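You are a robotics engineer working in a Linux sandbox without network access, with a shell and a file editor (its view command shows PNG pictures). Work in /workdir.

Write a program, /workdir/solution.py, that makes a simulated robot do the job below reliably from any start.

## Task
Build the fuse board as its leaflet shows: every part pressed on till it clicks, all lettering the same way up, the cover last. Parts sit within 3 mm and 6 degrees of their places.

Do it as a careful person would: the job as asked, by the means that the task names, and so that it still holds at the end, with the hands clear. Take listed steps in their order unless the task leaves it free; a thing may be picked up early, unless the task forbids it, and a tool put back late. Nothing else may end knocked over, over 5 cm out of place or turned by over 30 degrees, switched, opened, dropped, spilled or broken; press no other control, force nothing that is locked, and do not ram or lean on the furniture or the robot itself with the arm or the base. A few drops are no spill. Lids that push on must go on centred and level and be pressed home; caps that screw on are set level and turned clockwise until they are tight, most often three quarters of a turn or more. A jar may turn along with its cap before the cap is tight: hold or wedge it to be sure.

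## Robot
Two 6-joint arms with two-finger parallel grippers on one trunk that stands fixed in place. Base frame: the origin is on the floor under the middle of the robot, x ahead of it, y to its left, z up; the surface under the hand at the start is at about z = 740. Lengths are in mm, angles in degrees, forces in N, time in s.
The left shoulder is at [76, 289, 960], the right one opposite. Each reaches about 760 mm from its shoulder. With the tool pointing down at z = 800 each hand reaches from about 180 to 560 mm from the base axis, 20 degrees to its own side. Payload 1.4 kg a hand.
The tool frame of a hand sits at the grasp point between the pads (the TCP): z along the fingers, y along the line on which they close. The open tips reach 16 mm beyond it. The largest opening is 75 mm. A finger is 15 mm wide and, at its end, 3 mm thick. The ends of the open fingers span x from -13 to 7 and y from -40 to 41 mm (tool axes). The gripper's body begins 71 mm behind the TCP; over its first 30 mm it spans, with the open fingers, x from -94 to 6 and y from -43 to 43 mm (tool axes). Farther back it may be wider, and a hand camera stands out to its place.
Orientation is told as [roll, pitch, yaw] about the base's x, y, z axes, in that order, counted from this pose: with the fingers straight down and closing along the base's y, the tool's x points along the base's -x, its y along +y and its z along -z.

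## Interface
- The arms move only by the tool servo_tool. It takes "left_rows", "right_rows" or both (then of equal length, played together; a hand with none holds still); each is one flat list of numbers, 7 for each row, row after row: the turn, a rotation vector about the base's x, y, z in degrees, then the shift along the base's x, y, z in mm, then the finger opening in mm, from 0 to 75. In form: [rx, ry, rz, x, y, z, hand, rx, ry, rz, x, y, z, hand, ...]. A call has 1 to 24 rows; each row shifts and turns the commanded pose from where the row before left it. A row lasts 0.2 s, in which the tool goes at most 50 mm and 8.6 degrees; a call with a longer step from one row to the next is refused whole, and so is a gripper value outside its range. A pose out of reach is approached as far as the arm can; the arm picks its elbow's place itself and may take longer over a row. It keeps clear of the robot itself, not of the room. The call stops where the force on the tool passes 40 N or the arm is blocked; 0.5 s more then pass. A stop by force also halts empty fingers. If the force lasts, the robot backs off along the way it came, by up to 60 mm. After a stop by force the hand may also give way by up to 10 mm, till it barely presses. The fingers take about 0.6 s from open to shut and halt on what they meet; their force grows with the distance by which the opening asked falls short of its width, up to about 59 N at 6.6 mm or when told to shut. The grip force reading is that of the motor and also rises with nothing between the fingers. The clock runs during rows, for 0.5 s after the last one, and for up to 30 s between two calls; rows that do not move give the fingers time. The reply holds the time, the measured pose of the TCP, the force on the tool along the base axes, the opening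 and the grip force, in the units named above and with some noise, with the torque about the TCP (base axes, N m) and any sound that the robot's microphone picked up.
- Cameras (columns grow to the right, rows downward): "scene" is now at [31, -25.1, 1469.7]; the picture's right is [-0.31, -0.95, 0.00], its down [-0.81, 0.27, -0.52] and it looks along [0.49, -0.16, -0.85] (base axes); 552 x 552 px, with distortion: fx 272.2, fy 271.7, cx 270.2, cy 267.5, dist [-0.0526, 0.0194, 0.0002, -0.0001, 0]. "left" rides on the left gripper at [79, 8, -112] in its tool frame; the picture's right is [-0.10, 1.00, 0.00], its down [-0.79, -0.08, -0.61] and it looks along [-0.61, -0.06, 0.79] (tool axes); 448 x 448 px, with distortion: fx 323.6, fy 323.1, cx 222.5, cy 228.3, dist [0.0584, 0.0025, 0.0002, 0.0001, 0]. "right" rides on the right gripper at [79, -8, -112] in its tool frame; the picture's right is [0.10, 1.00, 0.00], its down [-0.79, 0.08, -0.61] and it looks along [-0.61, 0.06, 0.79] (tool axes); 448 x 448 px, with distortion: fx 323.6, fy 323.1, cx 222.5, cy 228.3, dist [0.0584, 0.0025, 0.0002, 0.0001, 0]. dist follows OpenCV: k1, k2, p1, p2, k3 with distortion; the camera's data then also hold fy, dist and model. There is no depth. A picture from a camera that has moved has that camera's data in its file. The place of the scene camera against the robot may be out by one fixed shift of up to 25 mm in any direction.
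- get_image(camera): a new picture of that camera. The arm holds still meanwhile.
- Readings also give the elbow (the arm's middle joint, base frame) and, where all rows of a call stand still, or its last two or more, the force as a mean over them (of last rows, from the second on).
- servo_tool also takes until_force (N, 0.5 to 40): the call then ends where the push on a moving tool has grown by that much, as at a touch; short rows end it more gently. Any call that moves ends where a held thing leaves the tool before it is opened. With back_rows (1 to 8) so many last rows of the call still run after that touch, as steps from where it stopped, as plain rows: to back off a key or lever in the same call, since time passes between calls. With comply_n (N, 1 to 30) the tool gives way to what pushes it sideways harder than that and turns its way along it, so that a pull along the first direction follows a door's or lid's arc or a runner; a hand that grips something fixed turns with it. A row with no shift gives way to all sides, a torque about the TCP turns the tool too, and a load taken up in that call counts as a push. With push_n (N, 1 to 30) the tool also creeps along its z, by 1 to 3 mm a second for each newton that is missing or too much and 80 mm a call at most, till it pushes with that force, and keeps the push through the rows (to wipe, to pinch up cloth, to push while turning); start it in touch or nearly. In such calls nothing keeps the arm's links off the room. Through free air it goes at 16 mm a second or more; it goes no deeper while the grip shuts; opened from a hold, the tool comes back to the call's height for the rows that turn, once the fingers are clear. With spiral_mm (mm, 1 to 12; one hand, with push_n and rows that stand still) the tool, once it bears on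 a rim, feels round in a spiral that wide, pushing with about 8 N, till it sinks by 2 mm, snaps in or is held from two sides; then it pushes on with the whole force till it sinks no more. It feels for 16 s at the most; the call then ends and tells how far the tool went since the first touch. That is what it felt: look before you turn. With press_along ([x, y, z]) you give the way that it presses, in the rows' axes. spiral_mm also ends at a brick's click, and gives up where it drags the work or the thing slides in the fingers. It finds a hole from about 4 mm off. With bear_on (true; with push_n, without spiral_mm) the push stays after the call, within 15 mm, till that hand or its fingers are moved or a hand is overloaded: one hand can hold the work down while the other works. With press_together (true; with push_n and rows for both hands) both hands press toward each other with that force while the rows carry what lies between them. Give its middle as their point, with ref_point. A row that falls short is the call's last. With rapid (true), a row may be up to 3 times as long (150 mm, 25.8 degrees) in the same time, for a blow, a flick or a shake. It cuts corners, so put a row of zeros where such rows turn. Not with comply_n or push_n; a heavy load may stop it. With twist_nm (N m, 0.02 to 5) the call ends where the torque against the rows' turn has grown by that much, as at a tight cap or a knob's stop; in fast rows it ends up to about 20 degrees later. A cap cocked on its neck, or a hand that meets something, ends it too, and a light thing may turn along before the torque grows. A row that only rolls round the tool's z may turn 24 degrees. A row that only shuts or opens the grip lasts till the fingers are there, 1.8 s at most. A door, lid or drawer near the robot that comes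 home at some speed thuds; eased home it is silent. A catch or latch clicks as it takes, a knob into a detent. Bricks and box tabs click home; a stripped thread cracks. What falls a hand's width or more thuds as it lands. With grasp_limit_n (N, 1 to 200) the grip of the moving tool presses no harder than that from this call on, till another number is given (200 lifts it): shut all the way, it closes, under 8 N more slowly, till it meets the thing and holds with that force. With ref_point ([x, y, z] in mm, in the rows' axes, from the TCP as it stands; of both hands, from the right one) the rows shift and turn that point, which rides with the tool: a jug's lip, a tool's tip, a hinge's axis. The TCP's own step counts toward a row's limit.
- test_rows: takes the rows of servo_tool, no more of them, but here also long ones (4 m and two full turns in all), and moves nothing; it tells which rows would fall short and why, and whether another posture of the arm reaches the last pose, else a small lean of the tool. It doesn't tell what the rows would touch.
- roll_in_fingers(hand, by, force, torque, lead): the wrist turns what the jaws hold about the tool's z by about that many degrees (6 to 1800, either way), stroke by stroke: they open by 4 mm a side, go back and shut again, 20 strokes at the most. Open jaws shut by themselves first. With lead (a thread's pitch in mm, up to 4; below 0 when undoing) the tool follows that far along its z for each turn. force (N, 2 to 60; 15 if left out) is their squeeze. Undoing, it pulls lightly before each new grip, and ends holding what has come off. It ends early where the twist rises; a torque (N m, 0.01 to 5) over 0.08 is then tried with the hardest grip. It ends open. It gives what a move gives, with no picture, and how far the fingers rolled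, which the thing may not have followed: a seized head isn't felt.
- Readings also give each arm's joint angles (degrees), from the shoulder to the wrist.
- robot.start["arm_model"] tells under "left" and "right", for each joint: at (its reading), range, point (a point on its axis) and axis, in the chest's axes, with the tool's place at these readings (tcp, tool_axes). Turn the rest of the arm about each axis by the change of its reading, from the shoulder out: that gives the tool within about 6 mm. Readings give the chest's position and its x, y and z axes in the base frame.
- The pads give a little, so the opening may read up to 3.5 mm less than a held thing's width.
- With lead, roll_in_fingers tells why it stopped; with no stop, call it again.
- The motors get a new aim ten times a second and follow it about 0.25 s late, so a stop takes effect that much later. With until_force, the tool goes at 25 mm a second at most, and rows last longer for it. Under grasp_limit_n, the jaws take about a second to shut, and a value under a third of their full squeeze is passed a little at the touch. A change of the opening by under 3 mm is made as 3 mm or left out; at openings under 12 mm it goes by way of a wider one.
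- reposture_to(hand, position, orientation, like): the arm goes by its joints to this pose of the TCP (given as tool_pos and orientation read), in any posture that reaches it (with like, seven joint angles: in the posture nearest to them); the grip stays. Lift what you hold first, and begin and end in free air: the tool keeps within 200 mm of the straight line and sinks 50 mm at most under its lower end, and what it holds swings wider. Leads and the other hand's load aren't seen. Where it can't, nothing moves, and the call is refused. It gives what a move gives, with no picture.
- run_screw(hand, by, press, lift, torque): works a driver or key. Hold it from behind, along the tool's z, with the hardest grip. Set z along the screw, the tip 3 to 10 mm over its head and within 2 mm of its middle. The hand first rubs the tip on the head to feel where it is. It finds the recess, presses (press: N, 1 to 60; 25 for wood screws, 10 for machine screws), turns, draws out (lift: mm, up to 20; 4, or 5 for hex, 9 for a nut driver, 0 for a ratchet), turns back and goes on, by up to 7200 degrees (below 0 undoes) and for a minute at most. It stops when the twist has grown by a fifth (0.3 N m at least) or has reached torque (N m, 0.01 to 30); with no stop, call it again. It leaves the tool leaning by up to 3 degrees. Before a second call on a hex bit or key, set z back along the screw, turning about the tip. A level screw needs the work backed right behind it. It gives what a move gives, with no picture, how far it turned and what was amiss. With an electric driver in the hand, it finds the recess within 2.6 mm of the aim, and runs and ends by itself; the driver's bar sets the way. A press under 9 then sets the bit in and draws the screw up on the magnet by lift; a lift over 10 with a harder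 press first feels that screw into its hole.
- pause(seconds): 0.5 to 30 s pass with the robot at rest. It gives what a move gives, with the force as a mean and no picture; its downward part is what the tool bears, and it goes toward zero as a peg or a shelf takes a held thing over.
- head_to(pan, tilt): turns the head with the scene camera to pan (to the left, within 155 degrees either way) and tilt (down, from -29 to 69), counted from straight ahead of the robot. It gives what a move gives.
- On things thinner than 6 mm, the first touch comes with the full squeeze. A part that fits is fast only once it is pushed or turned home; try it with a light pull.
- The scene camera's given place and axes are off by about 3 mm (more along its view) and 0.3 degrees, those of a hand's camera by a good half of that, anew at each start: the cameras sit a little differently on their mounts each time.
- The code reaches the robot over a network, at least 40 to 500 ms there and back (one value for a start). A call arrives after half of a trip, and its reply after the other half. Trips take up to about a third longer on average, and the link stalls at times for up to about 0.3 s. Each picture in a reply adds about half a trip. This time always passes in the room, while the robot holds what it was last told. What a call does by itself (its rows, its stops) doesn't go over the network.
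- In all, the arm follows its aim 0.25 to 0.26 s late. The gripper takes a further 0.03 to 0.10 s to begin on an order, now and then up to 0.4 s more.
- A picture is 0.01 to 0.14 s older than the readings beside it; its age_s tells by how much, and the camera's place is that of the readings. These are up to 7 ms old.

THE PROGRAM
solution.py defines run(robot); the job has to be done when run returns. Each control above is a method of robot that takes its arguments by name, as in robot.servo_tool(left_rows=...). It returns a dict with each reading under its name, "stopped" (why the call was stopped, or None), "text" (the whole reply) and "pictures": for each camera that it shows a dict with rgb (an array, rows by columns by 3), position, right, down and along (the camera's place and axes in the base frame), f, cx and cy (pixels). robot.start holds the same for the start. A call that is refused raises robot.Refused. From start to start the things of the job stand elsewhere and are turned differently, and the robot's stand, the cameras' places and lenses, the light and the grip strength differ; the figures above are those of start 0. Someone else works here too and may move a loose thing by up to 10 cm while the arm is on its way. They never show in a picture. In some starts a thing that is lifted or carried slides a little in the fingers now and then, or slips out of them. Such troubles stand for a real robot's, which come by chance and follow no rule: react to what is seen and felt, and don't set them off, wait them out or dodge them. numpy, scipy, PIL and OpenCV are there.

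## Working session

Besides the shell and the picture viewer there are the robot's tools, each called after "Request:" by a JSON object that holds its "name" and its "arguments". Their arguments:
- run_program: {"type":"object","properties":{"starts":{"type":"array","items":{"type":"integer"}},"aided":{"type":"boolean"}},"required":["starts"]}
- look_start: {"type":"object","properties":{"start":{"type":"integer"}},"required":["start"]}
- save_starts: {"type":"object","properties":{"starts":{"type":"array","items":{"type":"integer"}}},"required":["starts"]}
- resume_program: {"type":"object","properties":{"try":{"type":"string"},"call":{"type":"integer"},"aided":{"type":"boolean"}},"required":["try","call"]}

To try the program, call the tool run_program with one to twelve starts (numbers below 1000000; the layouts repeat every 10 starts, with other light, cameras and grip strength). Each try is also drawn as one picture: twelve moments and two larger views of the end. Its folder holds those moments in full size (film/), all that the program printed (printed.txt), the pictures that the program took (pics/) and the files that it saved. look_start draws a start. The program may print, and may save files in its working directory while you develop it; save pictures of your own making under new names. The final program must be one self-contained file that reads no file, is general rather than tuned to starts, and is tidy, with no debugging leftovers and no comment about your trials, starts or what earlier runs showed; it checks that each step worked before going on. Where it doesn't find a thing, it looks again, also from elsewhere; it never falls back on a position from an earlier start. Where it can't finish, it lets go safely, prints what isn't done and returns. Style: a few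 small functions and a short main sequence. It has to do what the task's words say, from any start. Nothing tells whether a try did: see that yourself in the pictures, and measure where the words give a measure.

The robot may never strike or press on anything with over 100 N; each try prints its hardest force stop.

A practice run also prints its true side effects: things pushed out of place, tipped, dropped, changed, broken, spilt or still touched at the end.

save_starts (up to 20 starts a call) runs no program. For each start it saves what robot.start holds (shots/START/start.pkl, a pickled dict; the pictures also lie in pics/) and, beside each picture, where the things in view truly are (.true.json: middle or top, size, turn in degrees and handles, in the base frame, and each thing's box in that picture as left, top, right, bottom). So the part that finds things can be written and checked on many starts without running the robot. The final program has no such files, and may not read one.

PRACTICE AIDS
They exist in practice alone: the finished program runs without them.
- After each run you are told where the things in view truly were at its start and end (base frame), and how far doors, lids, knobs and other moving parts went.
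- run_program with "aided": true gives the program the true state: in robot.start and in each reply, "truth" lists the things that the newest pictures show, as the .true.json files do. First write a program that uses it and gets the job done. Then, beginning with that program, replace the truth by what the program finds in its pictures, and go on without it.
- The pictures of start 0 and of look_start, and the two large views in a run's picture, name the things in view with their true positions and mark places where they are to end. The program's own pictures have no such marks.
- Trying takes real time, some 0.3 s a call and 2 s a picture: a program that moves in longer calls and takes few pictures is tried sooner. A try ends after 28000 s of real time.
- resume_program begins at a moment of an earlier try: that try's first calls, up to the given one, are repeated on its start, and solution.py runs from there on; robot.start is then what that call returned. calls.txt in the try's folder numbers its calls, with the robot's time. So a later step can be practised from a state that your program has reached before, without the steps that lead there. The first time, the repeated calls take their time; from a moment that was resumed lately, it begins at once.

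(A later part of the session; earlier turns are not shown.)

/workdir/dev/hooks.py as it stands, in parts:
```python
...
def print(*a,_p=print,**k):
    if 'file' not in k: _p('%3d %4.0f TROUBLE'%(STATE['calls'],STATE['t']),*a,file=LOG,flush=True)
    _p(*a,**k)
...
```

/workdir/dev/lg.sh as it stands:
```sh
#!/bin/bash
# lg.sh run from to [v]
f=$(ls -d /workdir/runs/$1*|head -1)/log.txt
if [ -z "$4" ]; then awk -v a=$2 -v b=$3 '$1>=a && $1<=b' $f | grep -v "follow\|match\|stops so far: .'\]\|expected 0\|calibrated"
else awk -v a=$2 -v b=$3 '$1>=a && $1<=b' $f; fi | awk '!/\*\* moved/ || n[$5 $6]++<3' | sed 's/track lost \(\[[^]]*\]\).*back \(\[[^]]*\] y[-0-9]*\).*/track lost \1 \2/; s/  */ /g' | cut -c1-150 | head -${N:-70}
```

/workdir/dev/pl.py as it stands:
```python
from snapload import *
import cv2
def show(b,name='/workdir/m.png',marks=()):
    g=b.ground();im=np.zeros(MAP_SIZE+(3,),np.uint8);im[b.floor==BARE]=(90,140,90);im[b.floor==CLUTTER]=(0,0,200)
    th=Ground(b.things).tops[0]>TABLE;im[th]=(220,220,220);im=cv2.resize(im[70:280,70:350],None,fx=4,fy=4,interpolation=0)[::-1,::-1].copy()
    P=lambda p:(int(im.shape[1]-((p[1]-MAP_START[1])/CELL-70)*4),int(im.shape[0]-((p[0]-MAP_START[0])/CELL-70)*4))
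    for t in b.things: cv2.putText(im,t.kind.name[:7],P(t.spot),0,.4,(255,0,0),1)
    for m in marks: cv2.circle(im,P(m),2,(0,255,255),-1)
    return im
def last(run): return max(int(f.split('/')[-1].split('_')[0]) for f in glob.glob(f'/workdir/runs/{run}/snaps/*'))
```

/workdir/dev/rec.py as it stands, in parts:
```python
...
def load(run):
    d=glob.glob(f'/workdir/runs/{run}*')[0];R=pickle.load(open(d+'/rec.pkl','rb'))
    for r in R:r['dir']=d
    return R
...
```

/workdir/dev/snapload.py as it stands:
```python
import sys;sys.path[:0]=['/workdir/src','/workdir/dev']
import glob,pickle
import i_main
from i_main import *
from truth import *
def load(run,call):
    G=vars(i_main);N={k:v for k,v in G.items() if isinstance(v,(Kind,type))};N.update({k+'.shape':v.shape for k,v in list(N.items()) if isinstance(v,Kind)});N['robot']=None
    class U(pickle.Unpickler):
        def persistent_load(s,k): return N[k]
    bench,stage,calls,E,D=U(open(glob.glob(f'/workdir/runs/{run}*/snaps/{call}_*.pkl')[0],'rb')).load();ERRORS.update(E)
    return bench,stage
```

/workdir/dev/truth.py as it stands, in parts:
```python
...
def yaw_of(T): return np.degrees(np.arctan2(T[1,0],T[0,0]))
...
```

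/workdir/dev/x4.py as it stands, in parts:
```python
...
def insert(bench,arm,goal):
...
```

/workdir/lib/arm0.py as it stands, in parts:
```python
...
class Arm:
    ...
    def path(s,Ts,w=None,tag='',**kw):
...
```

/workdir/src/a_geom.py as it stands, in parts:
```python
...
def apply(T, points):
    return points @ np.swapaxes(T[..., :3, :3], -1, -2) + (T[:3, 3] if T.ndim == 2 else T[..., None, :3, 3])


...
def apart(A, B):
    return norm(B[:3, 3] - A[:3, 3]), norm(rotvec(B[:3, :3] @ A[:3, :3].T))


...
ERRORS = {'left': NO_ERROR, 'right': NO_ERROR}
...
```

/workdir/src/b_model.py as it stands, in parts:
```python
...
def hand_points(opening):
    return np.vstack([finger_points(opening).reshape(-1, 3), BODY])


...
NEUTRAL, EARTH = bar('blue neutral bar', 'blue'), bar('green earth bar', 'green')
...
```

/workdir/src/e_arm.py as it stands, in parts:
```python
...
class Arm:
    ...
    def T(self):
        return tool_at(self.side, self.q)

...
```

```bash
cd /workdir; ls runs | tail -12; for r in 039_start37 039_start43 039_start46; do echo == $r; grep -n "TROUBLE\|\*\* moved" runs/$r/log.txt | cut -c1-170 | awk '!s[$4 $5 $6 $7 $8]++' | head -12; done
```

```text
038_start38
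038_start39
039_start30
039_start31
039_start34
039_start35
039_start37
039_start38
039_start39
039_start42
039_start43
039_start46
== 039_start37
134:128  279    ** moved fuse board back [ 471. -168.  752.  -78.    0.] -> [ 468. -172.  752.  -78.    0.]
247:196  382    ** moved fuse board cover [ 370. -415.  771.   82.    0.] -> [ 365. -427.  771.   83.    0.]
251:197  382 TROUBLE the back is not where it should be
364:300  571 TROUBLE the right arm stopped in row 1 (right hand): the held thing left the tool; the commanded pose is now the measured one
382:320  613    ** moved black lever breaker [418.  74. 778. -66.   0.] -> [427.  53. 776. -66.  34.]
384:321  614    ** moved black lever breaker [427.  53. 776. -66.  34.] -> [434.  29. 749. 158.  90.]
535:437  817 TROUBLE the board is not where it should be
963:773 1425 TROUBLE the black breaker is not as expected
979:799 1504    ** moved green lever breaker [719. 132. 778. -63.   0.] -> [722. 125. 779. -63.  11.]
980:800 1506    ** moved green lever breaker [722. 125. 779. -63.  11.] -> [719. 132. 778. -63.   0.]
1404:1385 3118 TROUBLE Not fitted: black breaker, green breaker, green breaker, cover
1405:1385 3118 TROUBLE calls 1385 t 3117.7 cpu 375
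== 039_start43
104: 94  240 TROUBLE the blue neutral bar is not where it should be
195:174  409    ** moved fuse board back [ 452. -175.  752.  100.    0.] -> [ 455. -173.  752.  100.    0.]
458:347  741 TROUBLE the board is not where it should be
553:419  877 TROUBLE the green earth bar does not click
671:521 1093    ** moved yellow lever breaker [ 369.   36.  778. -100.    0.] -> [375.  34. 778. -99.   0.]
786:623 1330 TROUBLE the right arm stopped in row 7 (right hand): the held thing left the tool; the commanded pose is now the measured one
815:668 1472 TROUBLE the main isolator is not found
946:879 2164 TROUBLE Not fitted: main isolator, fault current breaker, yellow breaker, blue breaker, black breaker, black breaker, green breaker, green breaker, cover
947:879 2164 TROUBLE calls 879 t 2164.2 cpu 192
== 039_start46
81: 81  214 TROUBLE the blue neutral bar is not where it should be
157:151  354    ** moved fuse board back [ 512. -153.  752.  -94.    0.] -> [ 508. -154.  752.  -94.    0.]
267:215  455 TROUBLE the back is not where it should be
493:373  734 TROUBLE the board is not where it should be
741:568 1100 TROUBLE the right arm stopped in row 6 (right hand): the held thing left the tool; the commanded pose is now the measured one
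782:607 1177 TROUBLE the fault current breaker is not as expected
848:652 1259 TROUBLE the fault current breaker does not click
1585:1254 2391    ** moved black lever breaker [ 482. -190.  785. -107.    1.] -> [ 488. -188.  783. -106.    0.]
1687:1327 2510 TROUBLE the green breaker does not click
2035:1618 3047 TROUBLE the grip on the green breaker failed
2238:1768 3318 TROUBLE The fuse board is built.
2239:1768 3318 TROUBLE calls 1768 t 3317.8 cpu 278
```

```bash
cd /workdir; N=45 dev/lg.sh 039_start37 285 345 v; echo; N=40 dev/lg.sh 039_start37 765 830
```

```text
286 551 follow 18 1 l - err [1.8 0.8 1.4] [ 0.27 -0.12 -0.3 -0.19 0.21 0.27] F [3.8, 3.1, 2.2]
288 552 track lost [] [414.0, -192.0] y-74
288 552 PICK green earth bar [329.4 112.3] right x -7.5 lean 8
291 560 follow 29 1 r - err [-2.2 1.4 -2.4] [ 0.2 0.2 0.16 -0.28 -0.32 -0.02] F [-6.1, -8.5, 0.7]
292 560 match green earth bar 0.66 [ 6.6 -1.6 3.3 2.9 1. 1.4] pic 292
292 560 expected 0.63
292 560 identify green earth bar 0.62 [334.2 115.2 758.1] off [-0. 0.] yaw -170 up 1.00 ['green earth [331.0, 108.0] y11 t0 z740.0'] pic 292
292 560 calibrated r [ 0. -0. 0.1 2.6 1.4 -2.9 10.9 6.2 -0.8] [334.2 115.2 758. ] tilt 3.1
293 564 follow 4 1 r - err [ 0.5 -0.5 -1.1] [-0.03 0.03 0.2 -0.24 0.15 0.08] F [-0.1, 1.3, 2.7]
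294 564 match green earth bar 0.63 [ 1.2 -1.7 0.2 1. 0.3 0.1] pic 294
295 566 follow 7 0 r - err [-0.7 1.6 0.7] [ 0.22 0.27 -0.69 0.51 0.14 -0.04] F [0.3, 0.3, 2.9]
297 569 follow 3 1 r green err [0.9 1.6 1.5] [-0.05 -0.02 -0.32 -0.02 -0.2 -0.09] F [-1.0, -0.2, -4.4]
298 569 match green earth bar 0.02 [-2.1 -0.4 -0.4 0.2 -0.7 -0. ] pic 298
298 569 match green earth bar 0.23 [ 9.1 -2.3 11.1 -0.1 0.8 0.2] pic 298
298 569 held w 55.9 [ 1.8 -0. 0.4 0. -0.2 -0. ]
298 569 INSERT green earth bar q [10.9 46.9 85.7 37.5 88.1 -1.2]
299 570 !! servo_tool ['stopped in row 1 (right hand): the held thing left the tool; the commanded pose is now the measured one'] stopped in row 1 (ri
300 571 TROUBLE the right arm stopped in row 1 (right hand): the held thing left the tool; the commanded pose is now the measured one
300 571 let_go [336.5 114.1 804.4] [1.7, 2.5, 0.2]
303 575 follow 4 0 r - err [-0.8 -0.8 -1.8] [ 0.02 -0.23 0.84 -0.57 -0.04 -0.08] F [-1.8, -0.8, -3.5]
305 582 follow 29 1 r - err [-0.4 0.2 0.3] [ 0.08 -0.22 0.13 -0.05 0.12 -0.07] F [5.8, -3.6, 1.9]
307 583 track lost [] [414.0, -192.0] y-74
309 590 follow 20 1 l - err [-0.6 -1.2 0.9] [ 0.18 -0.39 0.31 -0.34 -0.16 0.1 ] F [-1.0, 1.0, 2.3]
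310 590 identify green earth bar 0.71 [333.7 88.9 745.6] off [15.3 -3.5] yaw 31 up -0.02 ['green earth [335.0, 92.0] y31 t90 z740.0'] pic 310
310 590 calibrated l [-0. 0.1 0.1 6.3 -0.6 0.9 26.3 2.4 -2.9] [333.7 88.8 745.6] tilt 1.1
311 596 follow 20 1 l - err [0.7 3.1 3.4] [-0.44 -0.22 -0.73 0. -0.02 -0.31] F [1.0, -0.8, -2.1]
313 597 track lost [] [414.0, -192.0] y-74
313 597 PICK green earth bar [335.7 94.8] left x 105.0 lean 15
316 607 follow 25 1 l - err [-0.1 -0.6 1.2] [-0.01 -0.17 -0.1 0.16 -0.17 0.07] F [0.4, 0.0, 2.9]
317 607 match green earth bar 0.66 [ 4.7 -8.2 -1.6 -0.5 2.1 -0.7] pic 317
317 607 expected 0.70
317 607 identify green earth bar 0.70 [336.9 86. 744.4] off [-0.1 0.2] yaw 31 up -0.01 ['green earth [335.0, 92.0] y31 t90 z740.0'] pic 317
317 607 calibrated l [-0. 0.2 0.1 6.1 -0.5 1. 25.6 2.1 -2. ] [337.1 85.4 744.7] tilt 2.0
318 610 follow 5 1 l - err [-0.7 1.6 -0.5] [-0.08 0. 0.12 0.15 0.19 0.16] F [-4.8, 4.6, 1.4]
319 610 match green earth bar 0.67 [ 2.1 -3.8 -1.3 3. 1.2 -0.7] pic 319
320 613 ** moved black lever breaker [418. 74. 778. -66. 0.] -> [427. 53. 776. -66. 34.]
320 613 follow 8 0 l - err [ 5.2 -3.3 2.4] [-0.07 -0.26 -0.29 -0.7 0.12 -0.13] F [-3.6, 3.5, 3.1]
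321 614 ** moved black lever breaker [427. 53. 776. -66. 34.] -> [434. 29. 749. 158. 90.]
322 616 follow 3 1 l green err [ 3. -1.7 1.7] [-0.04 -0.37 0.14 -0.78 0.13 -0.02] F [-0.3, 1.1, -3.7]
323 616 match green earth bar 0.67 [ 1.8 -0.3 -1.2 0.6 1.3 -0.9] pic 323
323 616 held w 55.0 [ 7.7 -0.4 -0.1 0.6 2.5 -0.9]
323 616 PUT [320.4 104.4 746. ] yaw 144
324 621 follow 18 1 l green err [-1.7 1.1 -0.3] [ 0.06 -0.05 0.16 0.22 0.05 -0.12] F [3.0, -4.3, -3.1]
325 621 match green earth bar 0.68 [ 1.4 0.2 -1.6 -0.1 -0.2 -0.3] pic 325
326 623 follow 4 0 l green err [-0.9 -1.3 1.5] [ 0.31 -0.1 -0.33 0.68 0.04 0.16] F [-0.9, -1.2, 3.3]

766 1405 -> True
769 1411 track lost [] [507.0, -130.0] y-85
769 1411 PICK black breaker [419.2 54.4] left y -7.5 lean 8
773 1425 identify fault current breaker 0.69 [437.7 30.1 741.1] off [ 8.9 -11.3] yaw 120 up -0.01 ['black lever [434.0, 32.0] y98 t90 z740.0'] pic 773
773 1425 TROUBLE the black breaker is not as expected
777 1435 track lost [] [507.0, -130.0] y-85
781 1442 identify fault current breaker 0.22 [791.1 -40.2 779.2] off [-18.4 -23.4] yaw 109 up 1.00 [] pic 781
786 1457 identify fault current breaker 0.33 [ 308.8 -505.9 755.8] off [17. 40.2] yaw 97 up 0.02 [] pic 786
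789 1468 identify fault current breaker 0.35 [ 300.3 -509. 754.1] off [ 8.4 37.1] yaw -67 up -0.02 [] pic 789
792 1477 identify blue neutral bar 0.07 [450.2 13.9 755. ] off [25.1 39.6] yaw -153 up 1.00 ['black lever [434.0, 32.0] y98 t90 z740.0'] pic 792
795 1489 identify fault current breaker 0.48 [456. -66. 755.2] off [ 30.9 -40.3] yaw 52 up -0.04 [] pic 795
799 1504 ** moved green lever breaker [719. 132. 778. -63. 0.] -> [722. 125. 779. -63. 11.]
800 1506 ** moved green lever breaker [722. 125. 779. -63. 11.] -> [719. 132. 778. -63. 0.]
801 1506 identify fault current breaker 0.32 [709. -60.8 777.5] off [-21.9 -35.9] yaw -172 up 1.00 [] pic 801
804 1516 identify fault current breaker 0.31 [699.7 -49. 780.8] off [-31.3 -24. ] yaw -84 up 1.00 [] pic 804
810 1534 identify fault current breaker 0.26 [ 403.8 -513.5 759.3] off [-46.5 25.9] yaw 144 up -0.01 [] pic 810
814 1547 identify blue breaker 0.30 [ 424.7 -508.3 778.9] off [-25.6 31.1] yaw -8 up 1.00 [] pic 814
817 1554 track lost ['fault current breaker'] [507.0, -130.0] y-85
817 1554 PICK black breaker [596.4 -11.2] right y 37.5 lean 38
820 1564 identify black breaker 0.47 [596.9 -10.4 777.2] off [-0. 0.1] yaw -111 up 1.00 ['black lever [592.0, -10.0] y-109 t0 z740.0'] pic 820
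828 1574 held w 44.4 [-2.7 0.8 0.9 0.2 0.3 -0.2]
828 1574 PUT [ 543. -315.9 740. ] yaw -105
```

```bash
cd /workdir; N=60 dev/lg.sh 039_start43 600 680 v
```

```text
600 1283 follow 23 1 r main err [-0.7 -0. 0.1] [-0.12 -0.13 0.08 0.09 -0.33 -0.21] F [0.5, -0.6, 0.5]
601 1283 match main isolator 0.58 [-0.3 -0.7 2.6 0.4 -0.8 -0.2] pic 601
602 1285 follow 3 0 r main err [ 0.6 -0.2 0.7] [-0.08 -0.22 0.08 -0.12 0.03 0.07] F [0.9, -0.8, 1.2]
603 1287 follow 1 0 r main err [ 0.8 -0.2 1.5] [-0.06 -0.39 0.06 -0.02 0.09 -0.01] F [-0.1, -0.4, 1.6]
604 1288 follow 1 0 r main err [1.3 1.2 5.5] [ 0.03 -1.04 -0.26 0.68 -0.08 0. ] F [1.1, -1.3, 7.4]
604 1288 let_go [ 326.5 -203.9 809.6] [1.1, -1.3, 7.4]
607 1293 follow 4 0 r - err [-2.5 -1.5 -0.8] [ 0.01 -0.1 0.41 0.11 0.04 -0.11] F [1.1, -0.4, -4.9]
608 1299 follow 22 1 r - err [-1.9 0.5 -0.9] [-0.08 0.16 0.15 0.32 0.16 -0.13] F [1.8, 0.6, -3.8]
610 1300 track lost [] [510.0, -138.0] y87
610 1300 PICK main isolator [ 327.4 -204. ] right y -22.5 lean 23
613 1309 follow 24 1 r - err [-0.1 1.6 -0.2] [ 0.25 -0.05 0.03 -0.2 -0.03 -0.01] F [-5.7, -4.4, 1.5]
614 1309 match main isolator 0.77 [-1.2 -0.2 -0.4 0.4 -0.1 0.3] pic 614
614 1309 expected 0.81
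614 1309 identify main isolator 0.81 [ 326.6 -203.5 777.6] off [0. 0.] yaw -101 up 1.00 ['main isolat [328.0, -204.0] y-102 t0 z740.0'] pic 614
614 1309 calibrated r [-0. 0.2 -0.1 4.3 -0.2 1.6 17.5 -2. -1.1] [ 326.6 -203.6 777.5] tilt 0.4
615 1313 follow 5 1 r - err [-0.6 0.6 0.5] [ 0.13 -0.23 0.14 -0.04 -0.1 -0.06] F [-0.2, 1.1, 3.0]
616 1313 mount right [ 1. 0.5 -1. ]
616 1313 match main isolator 0.74 [ 0.2 -1.1 0.7 -0.2 0.2 -0.4] pic 616
617 1316 follow 7 0 r - err [0.2 0.7 0.2] [ 0.04 -0.45 0.39 -0.48 -0.15 -0.24] F [-1.8, 1.1, 3.2]
619 1320 follow 3 1 r main err [ 1. -0.3 -1. ] [-0.14 0.33 -0.21 -0.05 0.08 -0.03] F [0.2, 0.9, -5.8]
620 1320 match main isolator 0.56 [-1.6 0.3 -0.1 0.5 0. 0.3] pic 620
620 1320 held w 44.7 [-1. 0.3 0.4 0.5 0.5 0.3]
620 1320 INSERT main isolator q [-0.4 53.3 71.7 54.6 68.6 76.2]
622 1329 !! servo_tool ['stopped in row 7 (right hand): the held thing left the tool; the commanded pose is now the measured one'] stopped in row 7 (r
623 1330 TROUBLE the right arm stopped in row 7 (right hand): the held thing left the tool; the commanded pose is now the measured one
623 1330 let_go [ 493.8 -180.7 886.5] [-0.8, -0.2, -0.7]
626 1335 follow 4 0 r - err [28.8 1.6 -6.4] [-0.02 -0.04 0.21 -7.74 -0.02 -0.08] F [-11.5, 0.8, -3.6]
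627 1340 follow 19 1 r - err [0.2 0. 0.8] [-0.04 -0.14 -0.08 0. -0.1 0.04] F [5.1, -2.4, 4.0]
629 1341 track lost [] [510.0, -139.0] y87
631 1348 follow 16 1 r - err [-0.1 0.5 -1.2] [ 0.15 0.02 0.19 -0.31 0.17 0.14] F [-0.6, -0.8, 2.8]
632 1348 identify fault current breaker 0.24 [ 465.1 -164.8 780.2] off [46.7 52.9] yaw -147 up 1.00 ['blue neutra [448.0, -181.0] y87 t0 z743.0'] pic 
634 1361 follow 24 1 r - err [-1.8 -1.8 -0.8] [-0.11 -0.01 0.26 0.2 -0.07 0.08] F [-4.7, -5.7, 0.5]
635 1361 identify fault current breaker 0.37 [ 465.3 -225.2 775.2] off [47. -7.5] yaw -92 up 1.00 [] pic 635
637 1370 follow 23 1 r - err [ 0.4 -0. 0.7] [ 0.01 0.07 -0.24 0.15 -0.06 0.09] F [5.6, -3.2, 2.3]
639 1376 follow 17 1 l - err [-0.7 -0.4 -1. ] [ 0.02 0.03 0.22 -0.07 -0.05 0.2 ] F [-7.5, -1.7, 0.9]
640 1376 identify fault current breaker 0.23 [529.9 276.8 762.7] off [ 9.4 20.1] yaw 123 up 1.00 ['leg socket [530.0, 267.0] y-93 t0 z740.0'] pic 640
643 1391 follow 27 1 l - err [-1.5 0.7 -3.7] [-0.07 0.35 0.23 -0.06 -0.14 0.06] F [1.5, -0.2, 3.1]
644 1391 identify fault current breaker 0.20 [528. 262.5 774.8] off [7.4 5.9] yaw 115 up 1.00 ['leg socket [530.0, 267.0] y-93 t0 z740.0'] pic 644
646 1403 follow 19 1 l - err [-0.5 -0. 0.2] [ 0.06 -0.3 0.22 -0.15 0.16 -0.11] F [4.7, 3.1, 1.6]
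648 1408 follow 16 1 r - err [-2.1 3.1 -3. ] [ 0.38 0.09 0.5 -0.22 0.09 0.1 ] F [-9.4, 1.1, 0.9]
649 1408 identify fault current breaker 0.29 [ 561. -204. 778.3] off [ 8.9 35.2] yaw 178 up 1.00 [] pic 649
652 1423 follow 26 1 r - err [ 0. -1.6 -1.1] [-0.24 0.6 -0.89 1.11 -0.18 -0.33] F [0.5, -0.3, 1.1]
653 1423 identify fault current breaker 0.38 [ 538. -231.1 782.6] off [-14.2 8.1] yaw 87 up 1.00 [] pic 653
654 1428 follow 10 1 r - err [-2.5 2.2 -2.9] [ 0.36 0.15 0.33 -0.23 -0.05 0.03] F [-6.2, -6.6, 1.1]
655 1428 identify fault current breaker 0.34 [552.7 -70.8 753.8] off [-20.9 -21.2] yaw 136 up 0.01 [] pic 655
658 1444 follow 28 1 r - err [-1.1 -2. -2.3] [-0.13 0.08 0.2 0.19 0.21 -0.23] F [-13.0, -2.1, -0.6]
659 1444 identify fault current breaker 0.23 [553.8 -66. 773. ] off [-19.8 -16.4] yaw -60 up 1.00 [] pic 659
661 1453 follow 24 1 r - err [ 0.8 -0.2 0.4] [-0.07 0.05 -0.22 0.09 -0.04 -0.09] F [6.6, 3.1, -0.6]
662 1453 identify fault current breaker 0.32 [ 398.7 -422.1 756.6] off [ 27.9 -41.4] yaw -74 up -0.00 [] pic 662
664 1464 follow 21 1 r - err [ 0.9 -0.9 -0.3] [-0.04 -0.04 0.07 -0.4 -0.01 -0.01] F [5.7, -4.9, -0.4]
665 1464 identify fault current breaker 0.38 [ 388.2 -376.8 758.4] off [17.5 4. ] yaw 15 up 0.01 [] pic 665
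666 1471 follow 14 1 r - err [ 0.1 -0.7 0.9] [-0.07 0.17 -0.37 0.25 0.05 -0.1 ] F [1.1, 0.4, -2.9]
668 1472 track lost [] [510.0, -139.0] y87
668 1472 TROUBLE the main isolator is not found
670 1474 track lost [] [510.0, -139.0] y87
672 1480 follow 16 1 r - err [-1.4 0.9 -0.4] [ 0.22 -0.16 0.26 -0.01 0.2 0.14] F [-2.0, -2.2, 1.7]
673 1480 identify black breaker 0.20 [ 458.2 -173.8 784.4] off [39.9 43.8] yaw 35 up 1.00 ['blue neutra [448.0, -181.0] y87 t0 z743.0'] pic 673
675 1493 follow 24 1 r - err [-0. -1.1 0.8] [-0.16 -0.15 0.02 0.13 -0.04 -0.1 ] F [-4.9, -5.5, -0.3]
676 1493 identify fault current breaker 0.35 [ 470.9 -225.3 775.7] off [52.6 -7.6] yaw -92 up 1.00 [] pic 676
678 1502 follow 23 1 r - err [ 0.3 -0.3 0.9] [ 0.03 -0.02 -0.2 0.08 -0. -0.19] F [5.4, -2.5, 2.1]
```

```bash
cd /workdir; for d in runs/03[0-9]_* runs/02[5-9]_*; do n=$(grep -c "TROUBLE.*left the tool" $d/log.txt 2>/dev/null); e=$(tail -1 $d/log.txt 2>/dev/null| awk '{print $1,$2}'); s=$(grep "TROUBLE.*left the tool" $d/log.txt 2>/dev/null| awk '{printf "%s ",$1}'); echo -n "${d#runs/}:$e:[$s]  "; done; echo; ls runs/039_start43; cat runs/039_start43/printed.txt | tail -5 | cut -c1-300
```

```text
030_start28:467 979:[]  031_start28:528 1095:[]  032_start28:650 1134:[]  033_start20::[]  033_start21::[]  033_start22::[]  034_start28:99 266:[]  035_start21:105 279:[]  035_start27:144 373:[]  035_start28:292 629:[]  036_start21:820 1574:[]  036_start23:194 470:[54 129 ]  036_start25:584 1251:[486 ]  036_start27:676 1456:[421 671 ]  036_start28:881 1778:[387 ]  036_start29:910 1684:[]  037_start21:567 1144:[]  038_start30:816 1493:[]  038_start31:644 1461:[]  038_start32:686 1381:[]  038_start33:630 1325:[]  038_start34:803 1482:[]  038_start35:941 1680:[61 ]  038_start36:619 1199:[]  038_start37:786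 1487:[735 ]  038_start38:870 1658:[85 671 ]  038_start39:721 1452:[]  039_start30:483 851:[62 ]  039_start31:256 639:[]  039_start34:795 1569:[]  039_start35:1174 2161:[354 448 ]  039_start37:1385 3118:[300 ]  039_start38:702 1318:[440 ]  039_start39:125 293:[]  039_start42:82 195:[]  039_start43:879 2164:[623 ]  039_start46:1768 3318:[568 1597 ]  025_start28:0 0:[]  026_start28::[]  027_start28:551 1148:[458 ]  028_start28:0 0:[]  029_start28:517 1111:[]  
calls.txt
film
film.png
fol.pkl
log.txt
pics
printed.txt
rec.pkl
snaps
solution.py
the main isolator is not found
the main isolator is not found
the main isolator is not found
Not fitted: main isolator, fault current breaker, yellow breaker, blue breaker, black breaker, black breaker, green breaker, green breaker, cover
calls 879 t 2164.2 cpu 192
```

```bash
cd /workdir; for d in runs/03[6-9]_* runs/027*; do for s in $(grep "TROUBLE.*left the tool" $d/log.txt 2>/dev/null| awk '{print $1}'); do echo "== ${d#runs/} $s: $(awk -v s=$s '$1<=s' $d/log.txt | grep "PICK\|PUT\|INSERT\|held w" | tail -2 | sed 's/  */ /g' | cut -c1-62 | tr '\n' '|') $(awk -v s=$s '$1==s' $d/log.txt | grep -o "row [0-9]*\|let_go \[[^]]*\]" | tr '\n' ' ')"; awk -v s=$s '$1>=s-1 && $1<=s+3' $d/log.txt | grep -o "heard[^']*" | head -2 | cut -c1-100; done; done
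```

```text
== 036_start23 54:  47 142 PICK back [ 454.5 -155.1] right y 0.0 lean 0| row 6 row 6 row 6 let_go [ 454.1 -151.1  804. ] 
== 036_start23 129: 128 317 held w 55.2 [-3.9 -0.6 -1.5 -0.2 0.4 0.3]|128 317 PUT [323. -53.4 740. ] yaw -173| row 7 row 7 row 7 let_go [341.  -49.  790.9] 
== 036_start25 486: 485 1025 held w 44.3 [ 0.4 0.1 0.9 -0. 0.6 0.4]|485 1025 PUT [320.2 62.5 740. ] yaw -34| row 9 row 9 row 9 let_go [338.9 102.2 838.4] 
== 036_start27 421: 393 843 INSERT fault current breaker q [ 22.4 44.8 78.3 54.3 7|414 883 PICK yellow breaker [459.9 -20.3] right y 7.5 lean 8| row 6 row 6 row 6 let_go [466.  -18.6 845.1] 
== 036_start27 671: 670 1442 held w 44.3 [-0.2 0.2 -0.3 -0.5 -0.2 -0.2]|670 1442 PUT [394.5 25.7 740. ] yaw -35| row 7 row 7 row 7 let_go [441.4  49.1 841.2] 
== 036_start28 387: 370 786 PUT [267.7 89.5 740. ] yaw -104|379 806 PICK yellow breaker [262. 75.3] left x 7.5 lean 8| row 5 row 5 row 5 let_go [261.3  65.5 838.8] 
== 038_start35 61:  49 129 PICK back [ 471.5 -163.8] right y 0.0 lean 0| row 6 row 6 row 6 let_go [ 473.7 -158.5  800.5] 
== 038_start37 735: 734 1396 held w 5.5 [-1.3 0.3 0.3 0.1 -0.1 -0. ]|734 1396 INSERT cover q [ 11.3 31.2 101.8 44.1 88.2 87.6]| row 7 row 7 row 7 let_go [ 424.  -428.2  916.1] 
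== 038_start38 85:  84 199 held w 48.3 [ 0.5 -0. 0.1 -0. 0.1 -0. ]| 84 199 PUT [ 265.5 -129.5 740. ] yaw 131| row 1 row 1 row 1 let_go [253.7 211.1 786.5] 
== 038_start38 671: 670 1299 held w 37.8 [0.5 0. 0.8 0. 0.1 0. ]|670 1299 INSERT green breaker q [ 10.3 29.9 105.8 44. 90.4 89.| row 1 row 1 row 1 let_go [333.1  75.3 840.7] 
== 039_start30 62:  59 165 held w 34.7 [-0.3 0.3 -0.3 -0.2 -0.1 0.3]| 59 165 PUT [ 454.5 -116.8 740. ] yaw 107| row 1 let_go [ 453.1 -117.7  848. ] 
== 039_start35 354: 351 648 held w 44.6 [-3.9 -0.6 -1.2 0.1 -0.3 0. ]|351 648 PUT [ 499.5 -383.8 740. ] yaw 102| row 11 let_go [ 500.5 -383.   881.3] 
== 039_start35 448: 446 828 held w 44.6 [-0.5 0.2 -1.4 0.5 0.4 -0.2]|446 828 INSERT main isolator q [ 18.4 42.6 84.3 52.9 82.8 -97.| row 6 let_go [ 517.  -445.6  856.8] 
== 039_start37 300: 298 569 held w 55.9 [ 1.8 -0. 0.4 0. -0.2 -0. ]|298 569 INSERT green earth bar q [10.9 46.9 85.7 37.5 88.1 -1.| row 1 let_go [336.5 114.1 804.4] 
== 039_start38 440: 438 829 held w 44.6 [-0.8 0.4 1.8 0.1 0.2 -0.6]|438 829 PUT [ 493.1 -469.7 740. ] yaw 82| row 8 let_go [ 513.7 -467.3  845.6] 
== 039_start43 623: 620 1320 held w 44.7 [-1. 0.3 0.4 0.5 0.5 0.3]|620 1320 INSERT main isolator q [-0.4 53.3 71.7 54.6 68.6 76.2| row 7 let_go [ 493.8 -180.7  886.5] 
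== 039_start46 568: 566 1096 held w 44.6 [ 1.2 0.4 -0.4 -0.6 0.3 -0.2]|566 1096 INSERT fault current breaker q [ 25.6 51.5 68.4 57.3 | row 6 let_go [329.8 -95.6 918.7] 
== 039_start46 1597: 1574 2952 PUT [366. 13.7 740. ] yaw 139|1587 2981 PICK green breaker [367.6 21.4] right y 0.0 lean 0| row 6 let_go [370.6  24.8 844.1] 
== 027_start28 458: 448 953 PICK yellow breaker [263.8 80.6] right y 22.5 lean 23|457 971 held w 44.3 [ 0.3 -1.9 0.4 -0.2 -0.1 -0.3]| row 6 row 6 row 6 let_go [264.5  83.5 915.7] 
```

```bash
cd /workdir; ls runs/039_start43/film; ls runs/039_start43/pics | sed -n 1,400p | awk -F_ '$1>=185 && $1<=215' | grep png | tr '\n' ' '; sed -n 618,634p runs/039_start43/calls.txt | cut -c1-120
```

```text
00_0s.png
01_107s.png
02_212s.png
03_450s.png
04_733s.png
05_950s.png
06_1243s.png
07_1474s.png
08_1691s.png
09_1868s.png
10_2015s.png
11_2165s.png
186_right.png 188_right.png 193_right.png 195_right.png 198_right.png 201_right.png 207_right.png 209_right.png 214_right.png 618 1317.7 s servo_tool
619 1319.6 s servo_tool
620 1320.0 s get_image
621 1325.9 s servo_tool
622 1328.7 s servo_tool
623 1329.8 s reposture_to
624 1331.2 s servo_tool
625 1332.7 s servo_tool
626 1334.7 s servo_tool
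627 1340.0 s servo_tool
628 1341.3 s head_to
629 1341.7 s get_image
630 1343.2 s reposture_to
631 1347.6 s servo_tool
632 1348.0 s get_image
633 1355.7 s servo_tool
634 1361.0 s servo_tool
```

View /workdir/runs/039_start43/film/07_1474s.png

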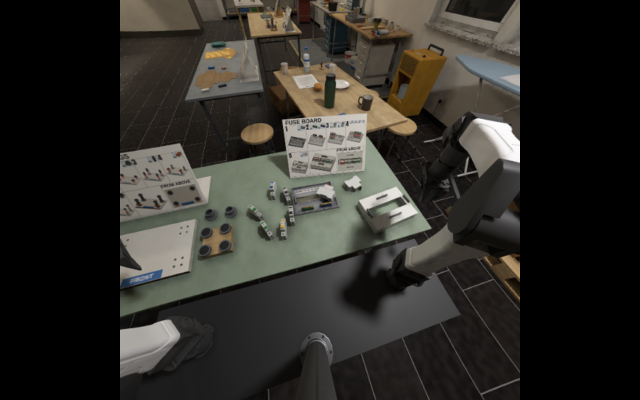

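```bash
cd /workdir; ls runs/039_start43/pics | grep scene.png | tr '\n' ' '; grep -n "get_image" runs/039_start43/calls.txt | awk '{n++; if ($1 ~ /:(629|632|635|649|653)$/) print n-1, $0}'; tail -30 runs/039_start43/log.txt | grep track | tail -1 | cut -c1-300
```

```text
000_scene.png 009_scene.png 065_scene.png 089_scene.png 113_scene.png 125_scene.png 132_scene.png 155_scene.png 182_scene.png 284_scene.png 308_scene.png 403_scene.png 478_scene.png 503_scene.png 539_scene.png 563_scene.png 585_scene.png 609_scene.png 636_scene.png 660_scene.png 679_scene.png 719_scene.png 721_scene.png 761_scene.png 763_scene.png 803_scene.png 805_scene.png 845_scene.png 847_scene.png 890_scene.png 892_scene.png 935_scene.png 157 629:629 1341.7 s get_image
158 632:632 1348.0 s get_image
159 635:635 1361.3 s get_image
162 649:649 1408.4 s get_image
163 653:653 1423.4 s get_image
879 2164   track lost [] shift [  5.7  -0.8 -17.2] back [510.0, -139.0] y87 t0 blue (-45.2,59.7,3 y0 t0) green(45.0,59.4,3 y0 t0) main (-67.1,-0.5,10 y0 t83)
```

```bash
cd /workdir; ls runs/039_start43/pics | grep png | awk -F_ '$1>=660 && $1<=725' | tr '\n' ' '; python3 -c "
import cv2,glob,numpy as np
fs=[f for f in sorted(glob.glob('runs/039_start43/pics/*.png')) if 679<=int(f.split('/')[-1].split('_')[0])<=712]
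im=cv2.imread(fs[0]);a=cv2.resize(im[200:340,230:370],(448,448),interpolation=cv2.INTER_CUBIC)
ims=[a]+[cv2.imread(f) for f in fs[1:]]
print(fs)
cv2.imwrite('m.png',np.vstack([np.hstack(ims[:3]),np.hstack(ims[5:8])]))"
```

```text
660_scene.png 664_right.png 666_right.png 670_right.png 679_scene.png 682_right.png 685_right.png 690_left.png 694_left.png 699_right.png 704_right.png 706_right.png 710_right.png 713_right.png 716_right.png 719_scene.png 721_scene.png 724_right.png ['runs/039_start43/pics/679_scene.png', 'runs/039_start43/pics/682_right.png', 'runs/039_start43/pics/685_right.png', 'runs/039_start43/pics/690_left.png', 'runs/039_start43/pics/694_left.png', 'runs/039_start43/pics/699_right.png', 'runs/039_start43/pics/704_right.png', 'runs/039_start43/pics/706_right.png', 'runs/039_start43/pics/710_right.png']
```

View /workdir/m.png

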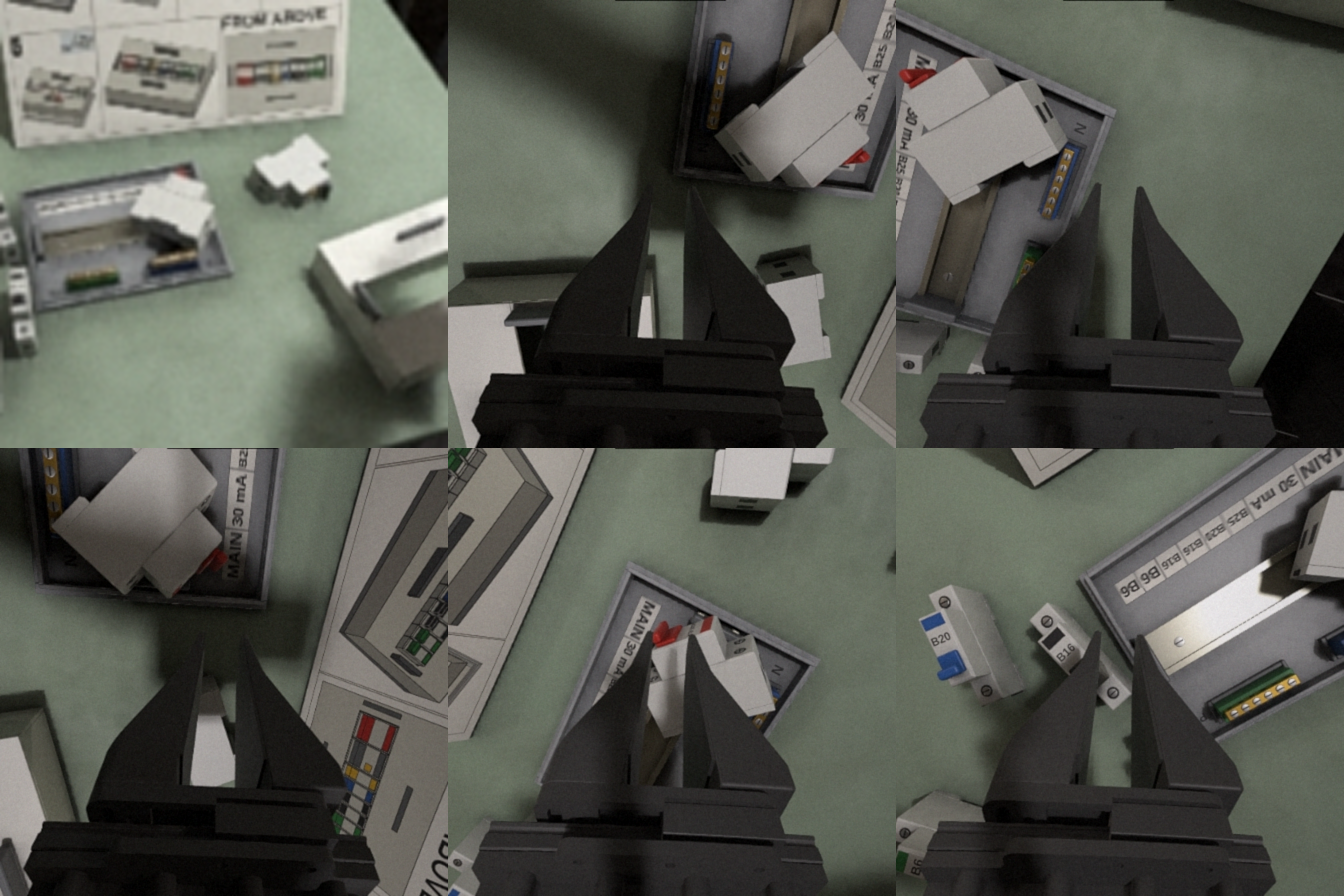

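```bash
cd /workdir; ls runs/039_start37/snaps | sort -n | tr '\n' ' ' | cut -c1-400; cat > /tmp/a.py <<'E'
import sys;sys.path.insert(0,'/workdir/dev')
from pl import *
b,_=load('039_start37',330) if glob.glob('runs/039_start37/snaps/330_*') else (None,None)
fs=sorted(int(f.split('/')[-1].split('_')[0]) for f in glob.glob('runs/039_start37/snaps/*'))
c=[f for f in fs if f>313][0];print(c)
b,_=load('039_start37',c)
for t in b.things: print(t.kind.name,t.middle,'%.0f %.2f'%(yaw_of(t.T),t.T[2,2]))
print(ERRORS)
R=pickle.load(open('runs/039_start37/rec.pkl','rb'))
r=[r for r in R if r['pic'][0]==319][0]
for o in r['truth']: print(o['name'],o['centre'],o['yaw'],o['tilt'])
g=[g for g in EARTH.grasps if g.axis=='x' and g.angle==105]
for G in g:
    tool=r['T']@G.T
    print(apart(tool,r['tool']), tool[:3,3], tool[:3,2], tool[:3,0])
    H=apply(tool,hand_points(G.opening));d=norm(H[:,:2]-(418,74),axis=1);k=np.argsort(d)[:6];print(np.c_[H[k],d[k]])
E
python3 /tmp/a.py
```

```text
2_1.7.pkl 65_156.6.pkl 85_193.2.pkl 107_236.8.pkl 121_263.5.pkl 205_397.8.pkl 225_437.4.pkl 242_463.8.pkl 262_500.5.pkl 284_543.0.pkl 298_569.0.pkl 303_575.0.pkl 331_629.5.pkl 353_670.9.pkl 366_694.5.pkl 378_713.7.pkl 399_754.5.pkl 412_777.1.pkl 445_828.6.pkl 458_852.7.pkl 473_875.9.pkl 493_912.4.pkl 516_952.9.pkl 528_974.3.pkl 590_1082.3.pkl 610_1121.4.pkl 629_1154.5.pkl 651_1197.5.pkl 665_1223.7
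331
leaflet [ 770.  -233.5  871.9] -84 0.48
cover [ 366.5 -429.2  771.5] 80 1.00
fault current breaker [ 573.7 -323.9  757.8] 0 0.00
black breaker [596.4 -11.2 778. ] -108 1.00
main isolator [ 591.5 -469.5  757.8] 0 0.00
blue breaker [563.1 106.9 778. ] -112 1.00
black breaker [419.2  75.  778. ] -65 1.00
green breaker [519.   46.4 778. ] -100 1.00
yellow breaker [457.  -18.7 778. ] -83 1.00
green breaker [724.6 133.7 778. ] -62 1.00
board [ 414.4 -187.8  756.2] -75 1.00
green earth bar [328.5 115.6 746. ] 145 0.00
{'left': array([-0. ,  0.2,  0.1,  6.1, -0.5,  1. , 25.6,  2.1, -2. ]), 'right': array([ 0. , -0. ,  0.1,  2.6,  1.4, -2.9, 10.9,  6.2, -0.8])}
fuse board back [414.0, -192.0, 752.0] -74.0 0
blue neutral bar [459.0, -132.0, 757.0] -74.0 0
green earth bar [335.0, 92.0, 746.0] 31.0 90
main isolator [585.0, -462.0, 758.0] 102.0 90
fault current breaker [569.0, -316.0, 758.0] 20.0 90
yellow lever breaker [456.0, -19.0, 778.0] -83.0 0
blue lever breaker [558.0, 104.0, 778.0] -113.0 0
black lever breaker [591.0, -12.0, 778.0] -107.0 0
black lever breaker [418.0, 74.0, 778.0] -66.0 0
green lever breaker [719.0, 132.0, 778.0] -63.0 0
green lever breaker [517.0, 46.0, 778.0] -101.0 0
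fuse board cover [365.0, -428.0, 771.0] 84.0 0
screw foot [405.0, 330.0, 766.0] -90.0 0
screw foot [485.0, 330.0, 766.0] -90.0 0
thick pine block [445.0, 370.0, 753.0] -90.0 0
screw foot [405.0, 410.0, 766.0] -90.0 0
(np.float64(35.5881743086208), np.float64(179.06268476492812)) [337.4  85.9 756.9] [ 0.1 -0.2 -1. ] [ 0.5 -0.8  0.2]
[[379.7  55.4 875.   42.5]
 [388.8  40.3 878.5  44.6]
 [375.3  97.8 740.5  48.8]
 [376.6 100.1 752.4  48.9]
 [375.7  99.4 746.3  49.3]
 [377.3 103.4 765.1  50.3]]
(np.float64(35.5881743086208), np.float64(3.04417073563788)) [337.4  85.9 756.9] [ 0.1 -0.2 -1. ] [-0.5  0.8 -0.2]
[[422.2  76.  832.9   4.7]
 [409.   79.6 810.8  10.6]
 [407.8  59.4 839.9  17.8]
 [397.7  76.2 836.   20.4]
 [400.   57.8 904.8  24.2]
 [395.6  85.3 788.2  25.1]]
(np.float64(37.16822770861932), np.float64(179.06268476492812)) [339.2  82.9 756.7] [ 0.1 -0.2 -1. ] [ 0.5 -0.8  0.2]
[[381.5  52.4 874.8  42.4]
 [390.6  37.3 878.3  45.8]
 [378.4  97.1 752.2  45.9]
 [377.1  94.8 740.3  45.9]
 [377.5  96.3 746.1  46.3]
 [379.1 100.4 764.9  47.1]]
(np.float64(37.16822770861932), np.float64(3.04417073563788)) [339.2  82.9 756.7] [ 0.1 -0.2 -1. ] [-0.5  0.8 -0.2]
[[424.   73.  832.7   6.1]
 [410.8  76.5 810.6   7.6]
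 [399.5  73.2 835.7  18.5]
 [409.6  56.4 839.6  19.5]
 [397.4  82.3 788.   22.2]
 [401.8  54.8 904.5  25.1]]
```

```bash
cd /workdir; N=36 dev/lg.sh 039_start46 612 655 | cut -c1-130; echo; N=30 dev/lg.sh 039_start46 1235 1330 | cut -c1-130
```

```text
615 1194 identify fault current breaker 0.72 [328.1 -69.1 778.2] off [-0. 0.] yaw -93 up 1.00 ['fault curre [329.0, -73.0] y-93 t0
621 1204 held w 44.6 [-1. 0.5 0.4 0.3 0.3 -0.1]
621 1204 INSERT fault current breaker q [ 25.2 52.1 67. 59. 81.8 -66.2]
623 1209 off [ 5.5 -11.1 94.9] [485.0, -153.0] y-104 fault(-29.4,-10.4,100 y11 t1)
626 1214 off [ 4.8 0.9 25.8] [485.0, -153.0] y-104 t0) fault(-31.0,0.5,30 y0 t1)
629 1221 off [ 1.5 -0.9 5.3] [486.0, -153.0] y-104 t0) fault(-35.9,-0.7,6 y0 t1)
633 1225 off [ 2. -2.6 17.6] [486.0, -153.0] y-104 t0) fault(-34.4,-2.4,22 y0 t1)
636 1232 off [ 1.4 -0.8 5.4] [486.0, -152.0] y-104 1 t0) fault(-35.2,0.5,6 y0 t1)
640 1237 off [ 2.5 -4.2 15.2] [486.0, -152.0] y-104 t0) fault(-33.2,-3.1,20 y0 t1)
643 1244 off [ 1.2 -0.9 5. ] [488.0, -152.0] y-105 t0) fault(-36.1,-0.4,6 y1 t1)
647 1249 off [ 4.9 -4.1 18.4] [488.0, -152.0] y-105 t0) fault(-31.2,-3.2,23 y1 t1)
648 1254 ** moved fuse board back [ 485. -153. 752. -104. 0.] -> [ 493. -152. 752. -105. 0.]
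650 1256 off [ 1.8 -1.2 5.7] [493.0, -152.0] y-105 t0) fault(-35.9,-1.3,6 y0 t1)
652 1259 TROUBLE the fault current breaker does not click
652 1259 PUT [329. -72.7 740. ] yaw -93

1236 2354 track lost [] [496.0, -147.0] y-107
1236 2354 PICK green breaker [360.2 26.2] right y 0.0 lean 0
1240 2365 identify green breaker 0.57 [359.7 28.4 776.1] off [-0. 0.] yaw -56 up 1.00 ['green lever [360.0, 26.0] y-57 t0 z740.0']
1248 2376 held w 44.2 [-1. -0.4 1.3 0.6 0.3 -0. ]
1248 2376 INSERT green breaker q [ 7.1 41.4 86.6 52.3 89. 96.4]
1250 2380 off [ 2.8 6.4 86.1] [496.0, -147.0] y-107 t0) green(65.0,6.3,91 y13 t1)
1253 2385 off [ 6.4 -0.7 24.7] [496.0, -147.0] y-107 t0) green(70.8,-2.4,29 y-1 t3)
1254 2391 ** moved fuse board back [ 495. -149. 752. -106. 0.] -> [ 500. -145. 752. -106. 0.]
1254 2391 ** moved black lever breaker [ 482. -190. 785. -107. 1.] -> [ 488. -188. 783. -106. 0.]
1254 2391 ** moved black lever breaker [ 488. -173. 785. -107. 1.] -> [ 493. -171. 783. -106. 0.]
1256 2392 off [ 1.4 -0.7 0.1] [500.0, -145.0] y-106 0 t0) green(62.6,-0.8,5 y0 t2)
1256 2392 TRIAL 8 firm2 r | -0.4 -0.8 1 y0 t2 B 500 -145 -106 | [ 6.4 -0.7 24.7] [ 1.4 -0.7 0.1]
1261 2399 off [ 2.7 -3.9 23.6] [500.0, -145.0] y-106 t0) green(67.3,-2.5,30 y0 t1)
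1264 2406 off [ 1.5 -0.6 -0.1] [501.0, -145.0] y-106 0 t0) green(63.6,-0.5,6 y1 t1)
1264 2406 TRIAL 8 firm r | 0.6 -0.5 2 y1 t1 B 501 -145 -106 | [ 2.7 -3.9 23.6] [ 1.5 -0.6 -0.1]
1269 2412 off [ 0.8 -0.2 23.2] [501.0, -145.0] y-106 t0) green(66.8,-0.6,30 y1 t2)
1272 2419 off [0.8 8.5 5. ] [501.0, -145.0] y-106 0 t0) green(63.3,7.8,10 y0 t2)
1272 2419 TRIAL 8 0 r | 0.3 7.8 6 y0 t2 B 501 -145 -106 | [ 0.8 -0.2 23.2] [0.8 8.5 5. ]
1276 2426 off [ 1.8 0.6 94. ] [501.0, -145.0] y-106 t0) green(65.5,0.1,99 y12 t1)
1279 2430 off [-4.1 -1.3 25.7] [501.0, -145.0] y-106 t0) green(67.7,-0.3,30 y0 t1)
1282 2437 off [ 3.5 1.8 -1.1] [501.0, -145.0] y-106 y0 t0) green(66.5,0.3,5 y1 t6)
1292 2454 !! servo_tool ['stopped in row 7 (right hand): the arm was blocked; the commanded pose is now the measured one'] stopped
1297 2459 off [ 6.3 -4.3 20.5] [501.0, -145.0] y-106 t0) green(70.7,-3.6,26 y2 t4)
1300 2466 off [-0.6 10.4 4.1] [501.0, -145.0] y-106 0 t0) green(64.3,8.0,10 y0 t4)
1310 2483 !! servo_tool ['stopped in row 7 (right hand): the arm was blocked; the commanded pose is now the measured one'] stopped
1315 2488 off [ 3.1 -4.9 26.6] [501.0, -145.0] y-106 t0) green(67.6,-3.5,31 y1 t3)
1318 2495 off [1.5 8. 5.9] [501.0, -145.0] y-106 0 t0) green(63.3,7.8,10 y0 t2)
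1322 2500 off [ 5.7 -5.1 20.4] [501.0, -145.0] y-106 t0) green(69.8,-3.9,26 y0 t2)
1325 2507 off [-1.4 9.9 6. ] [501.0, -145.0] y-106 0 t0) green(63.0,8.7,10 y0 t3)
1327 2510 TROUBLE the green breaker does not click
```

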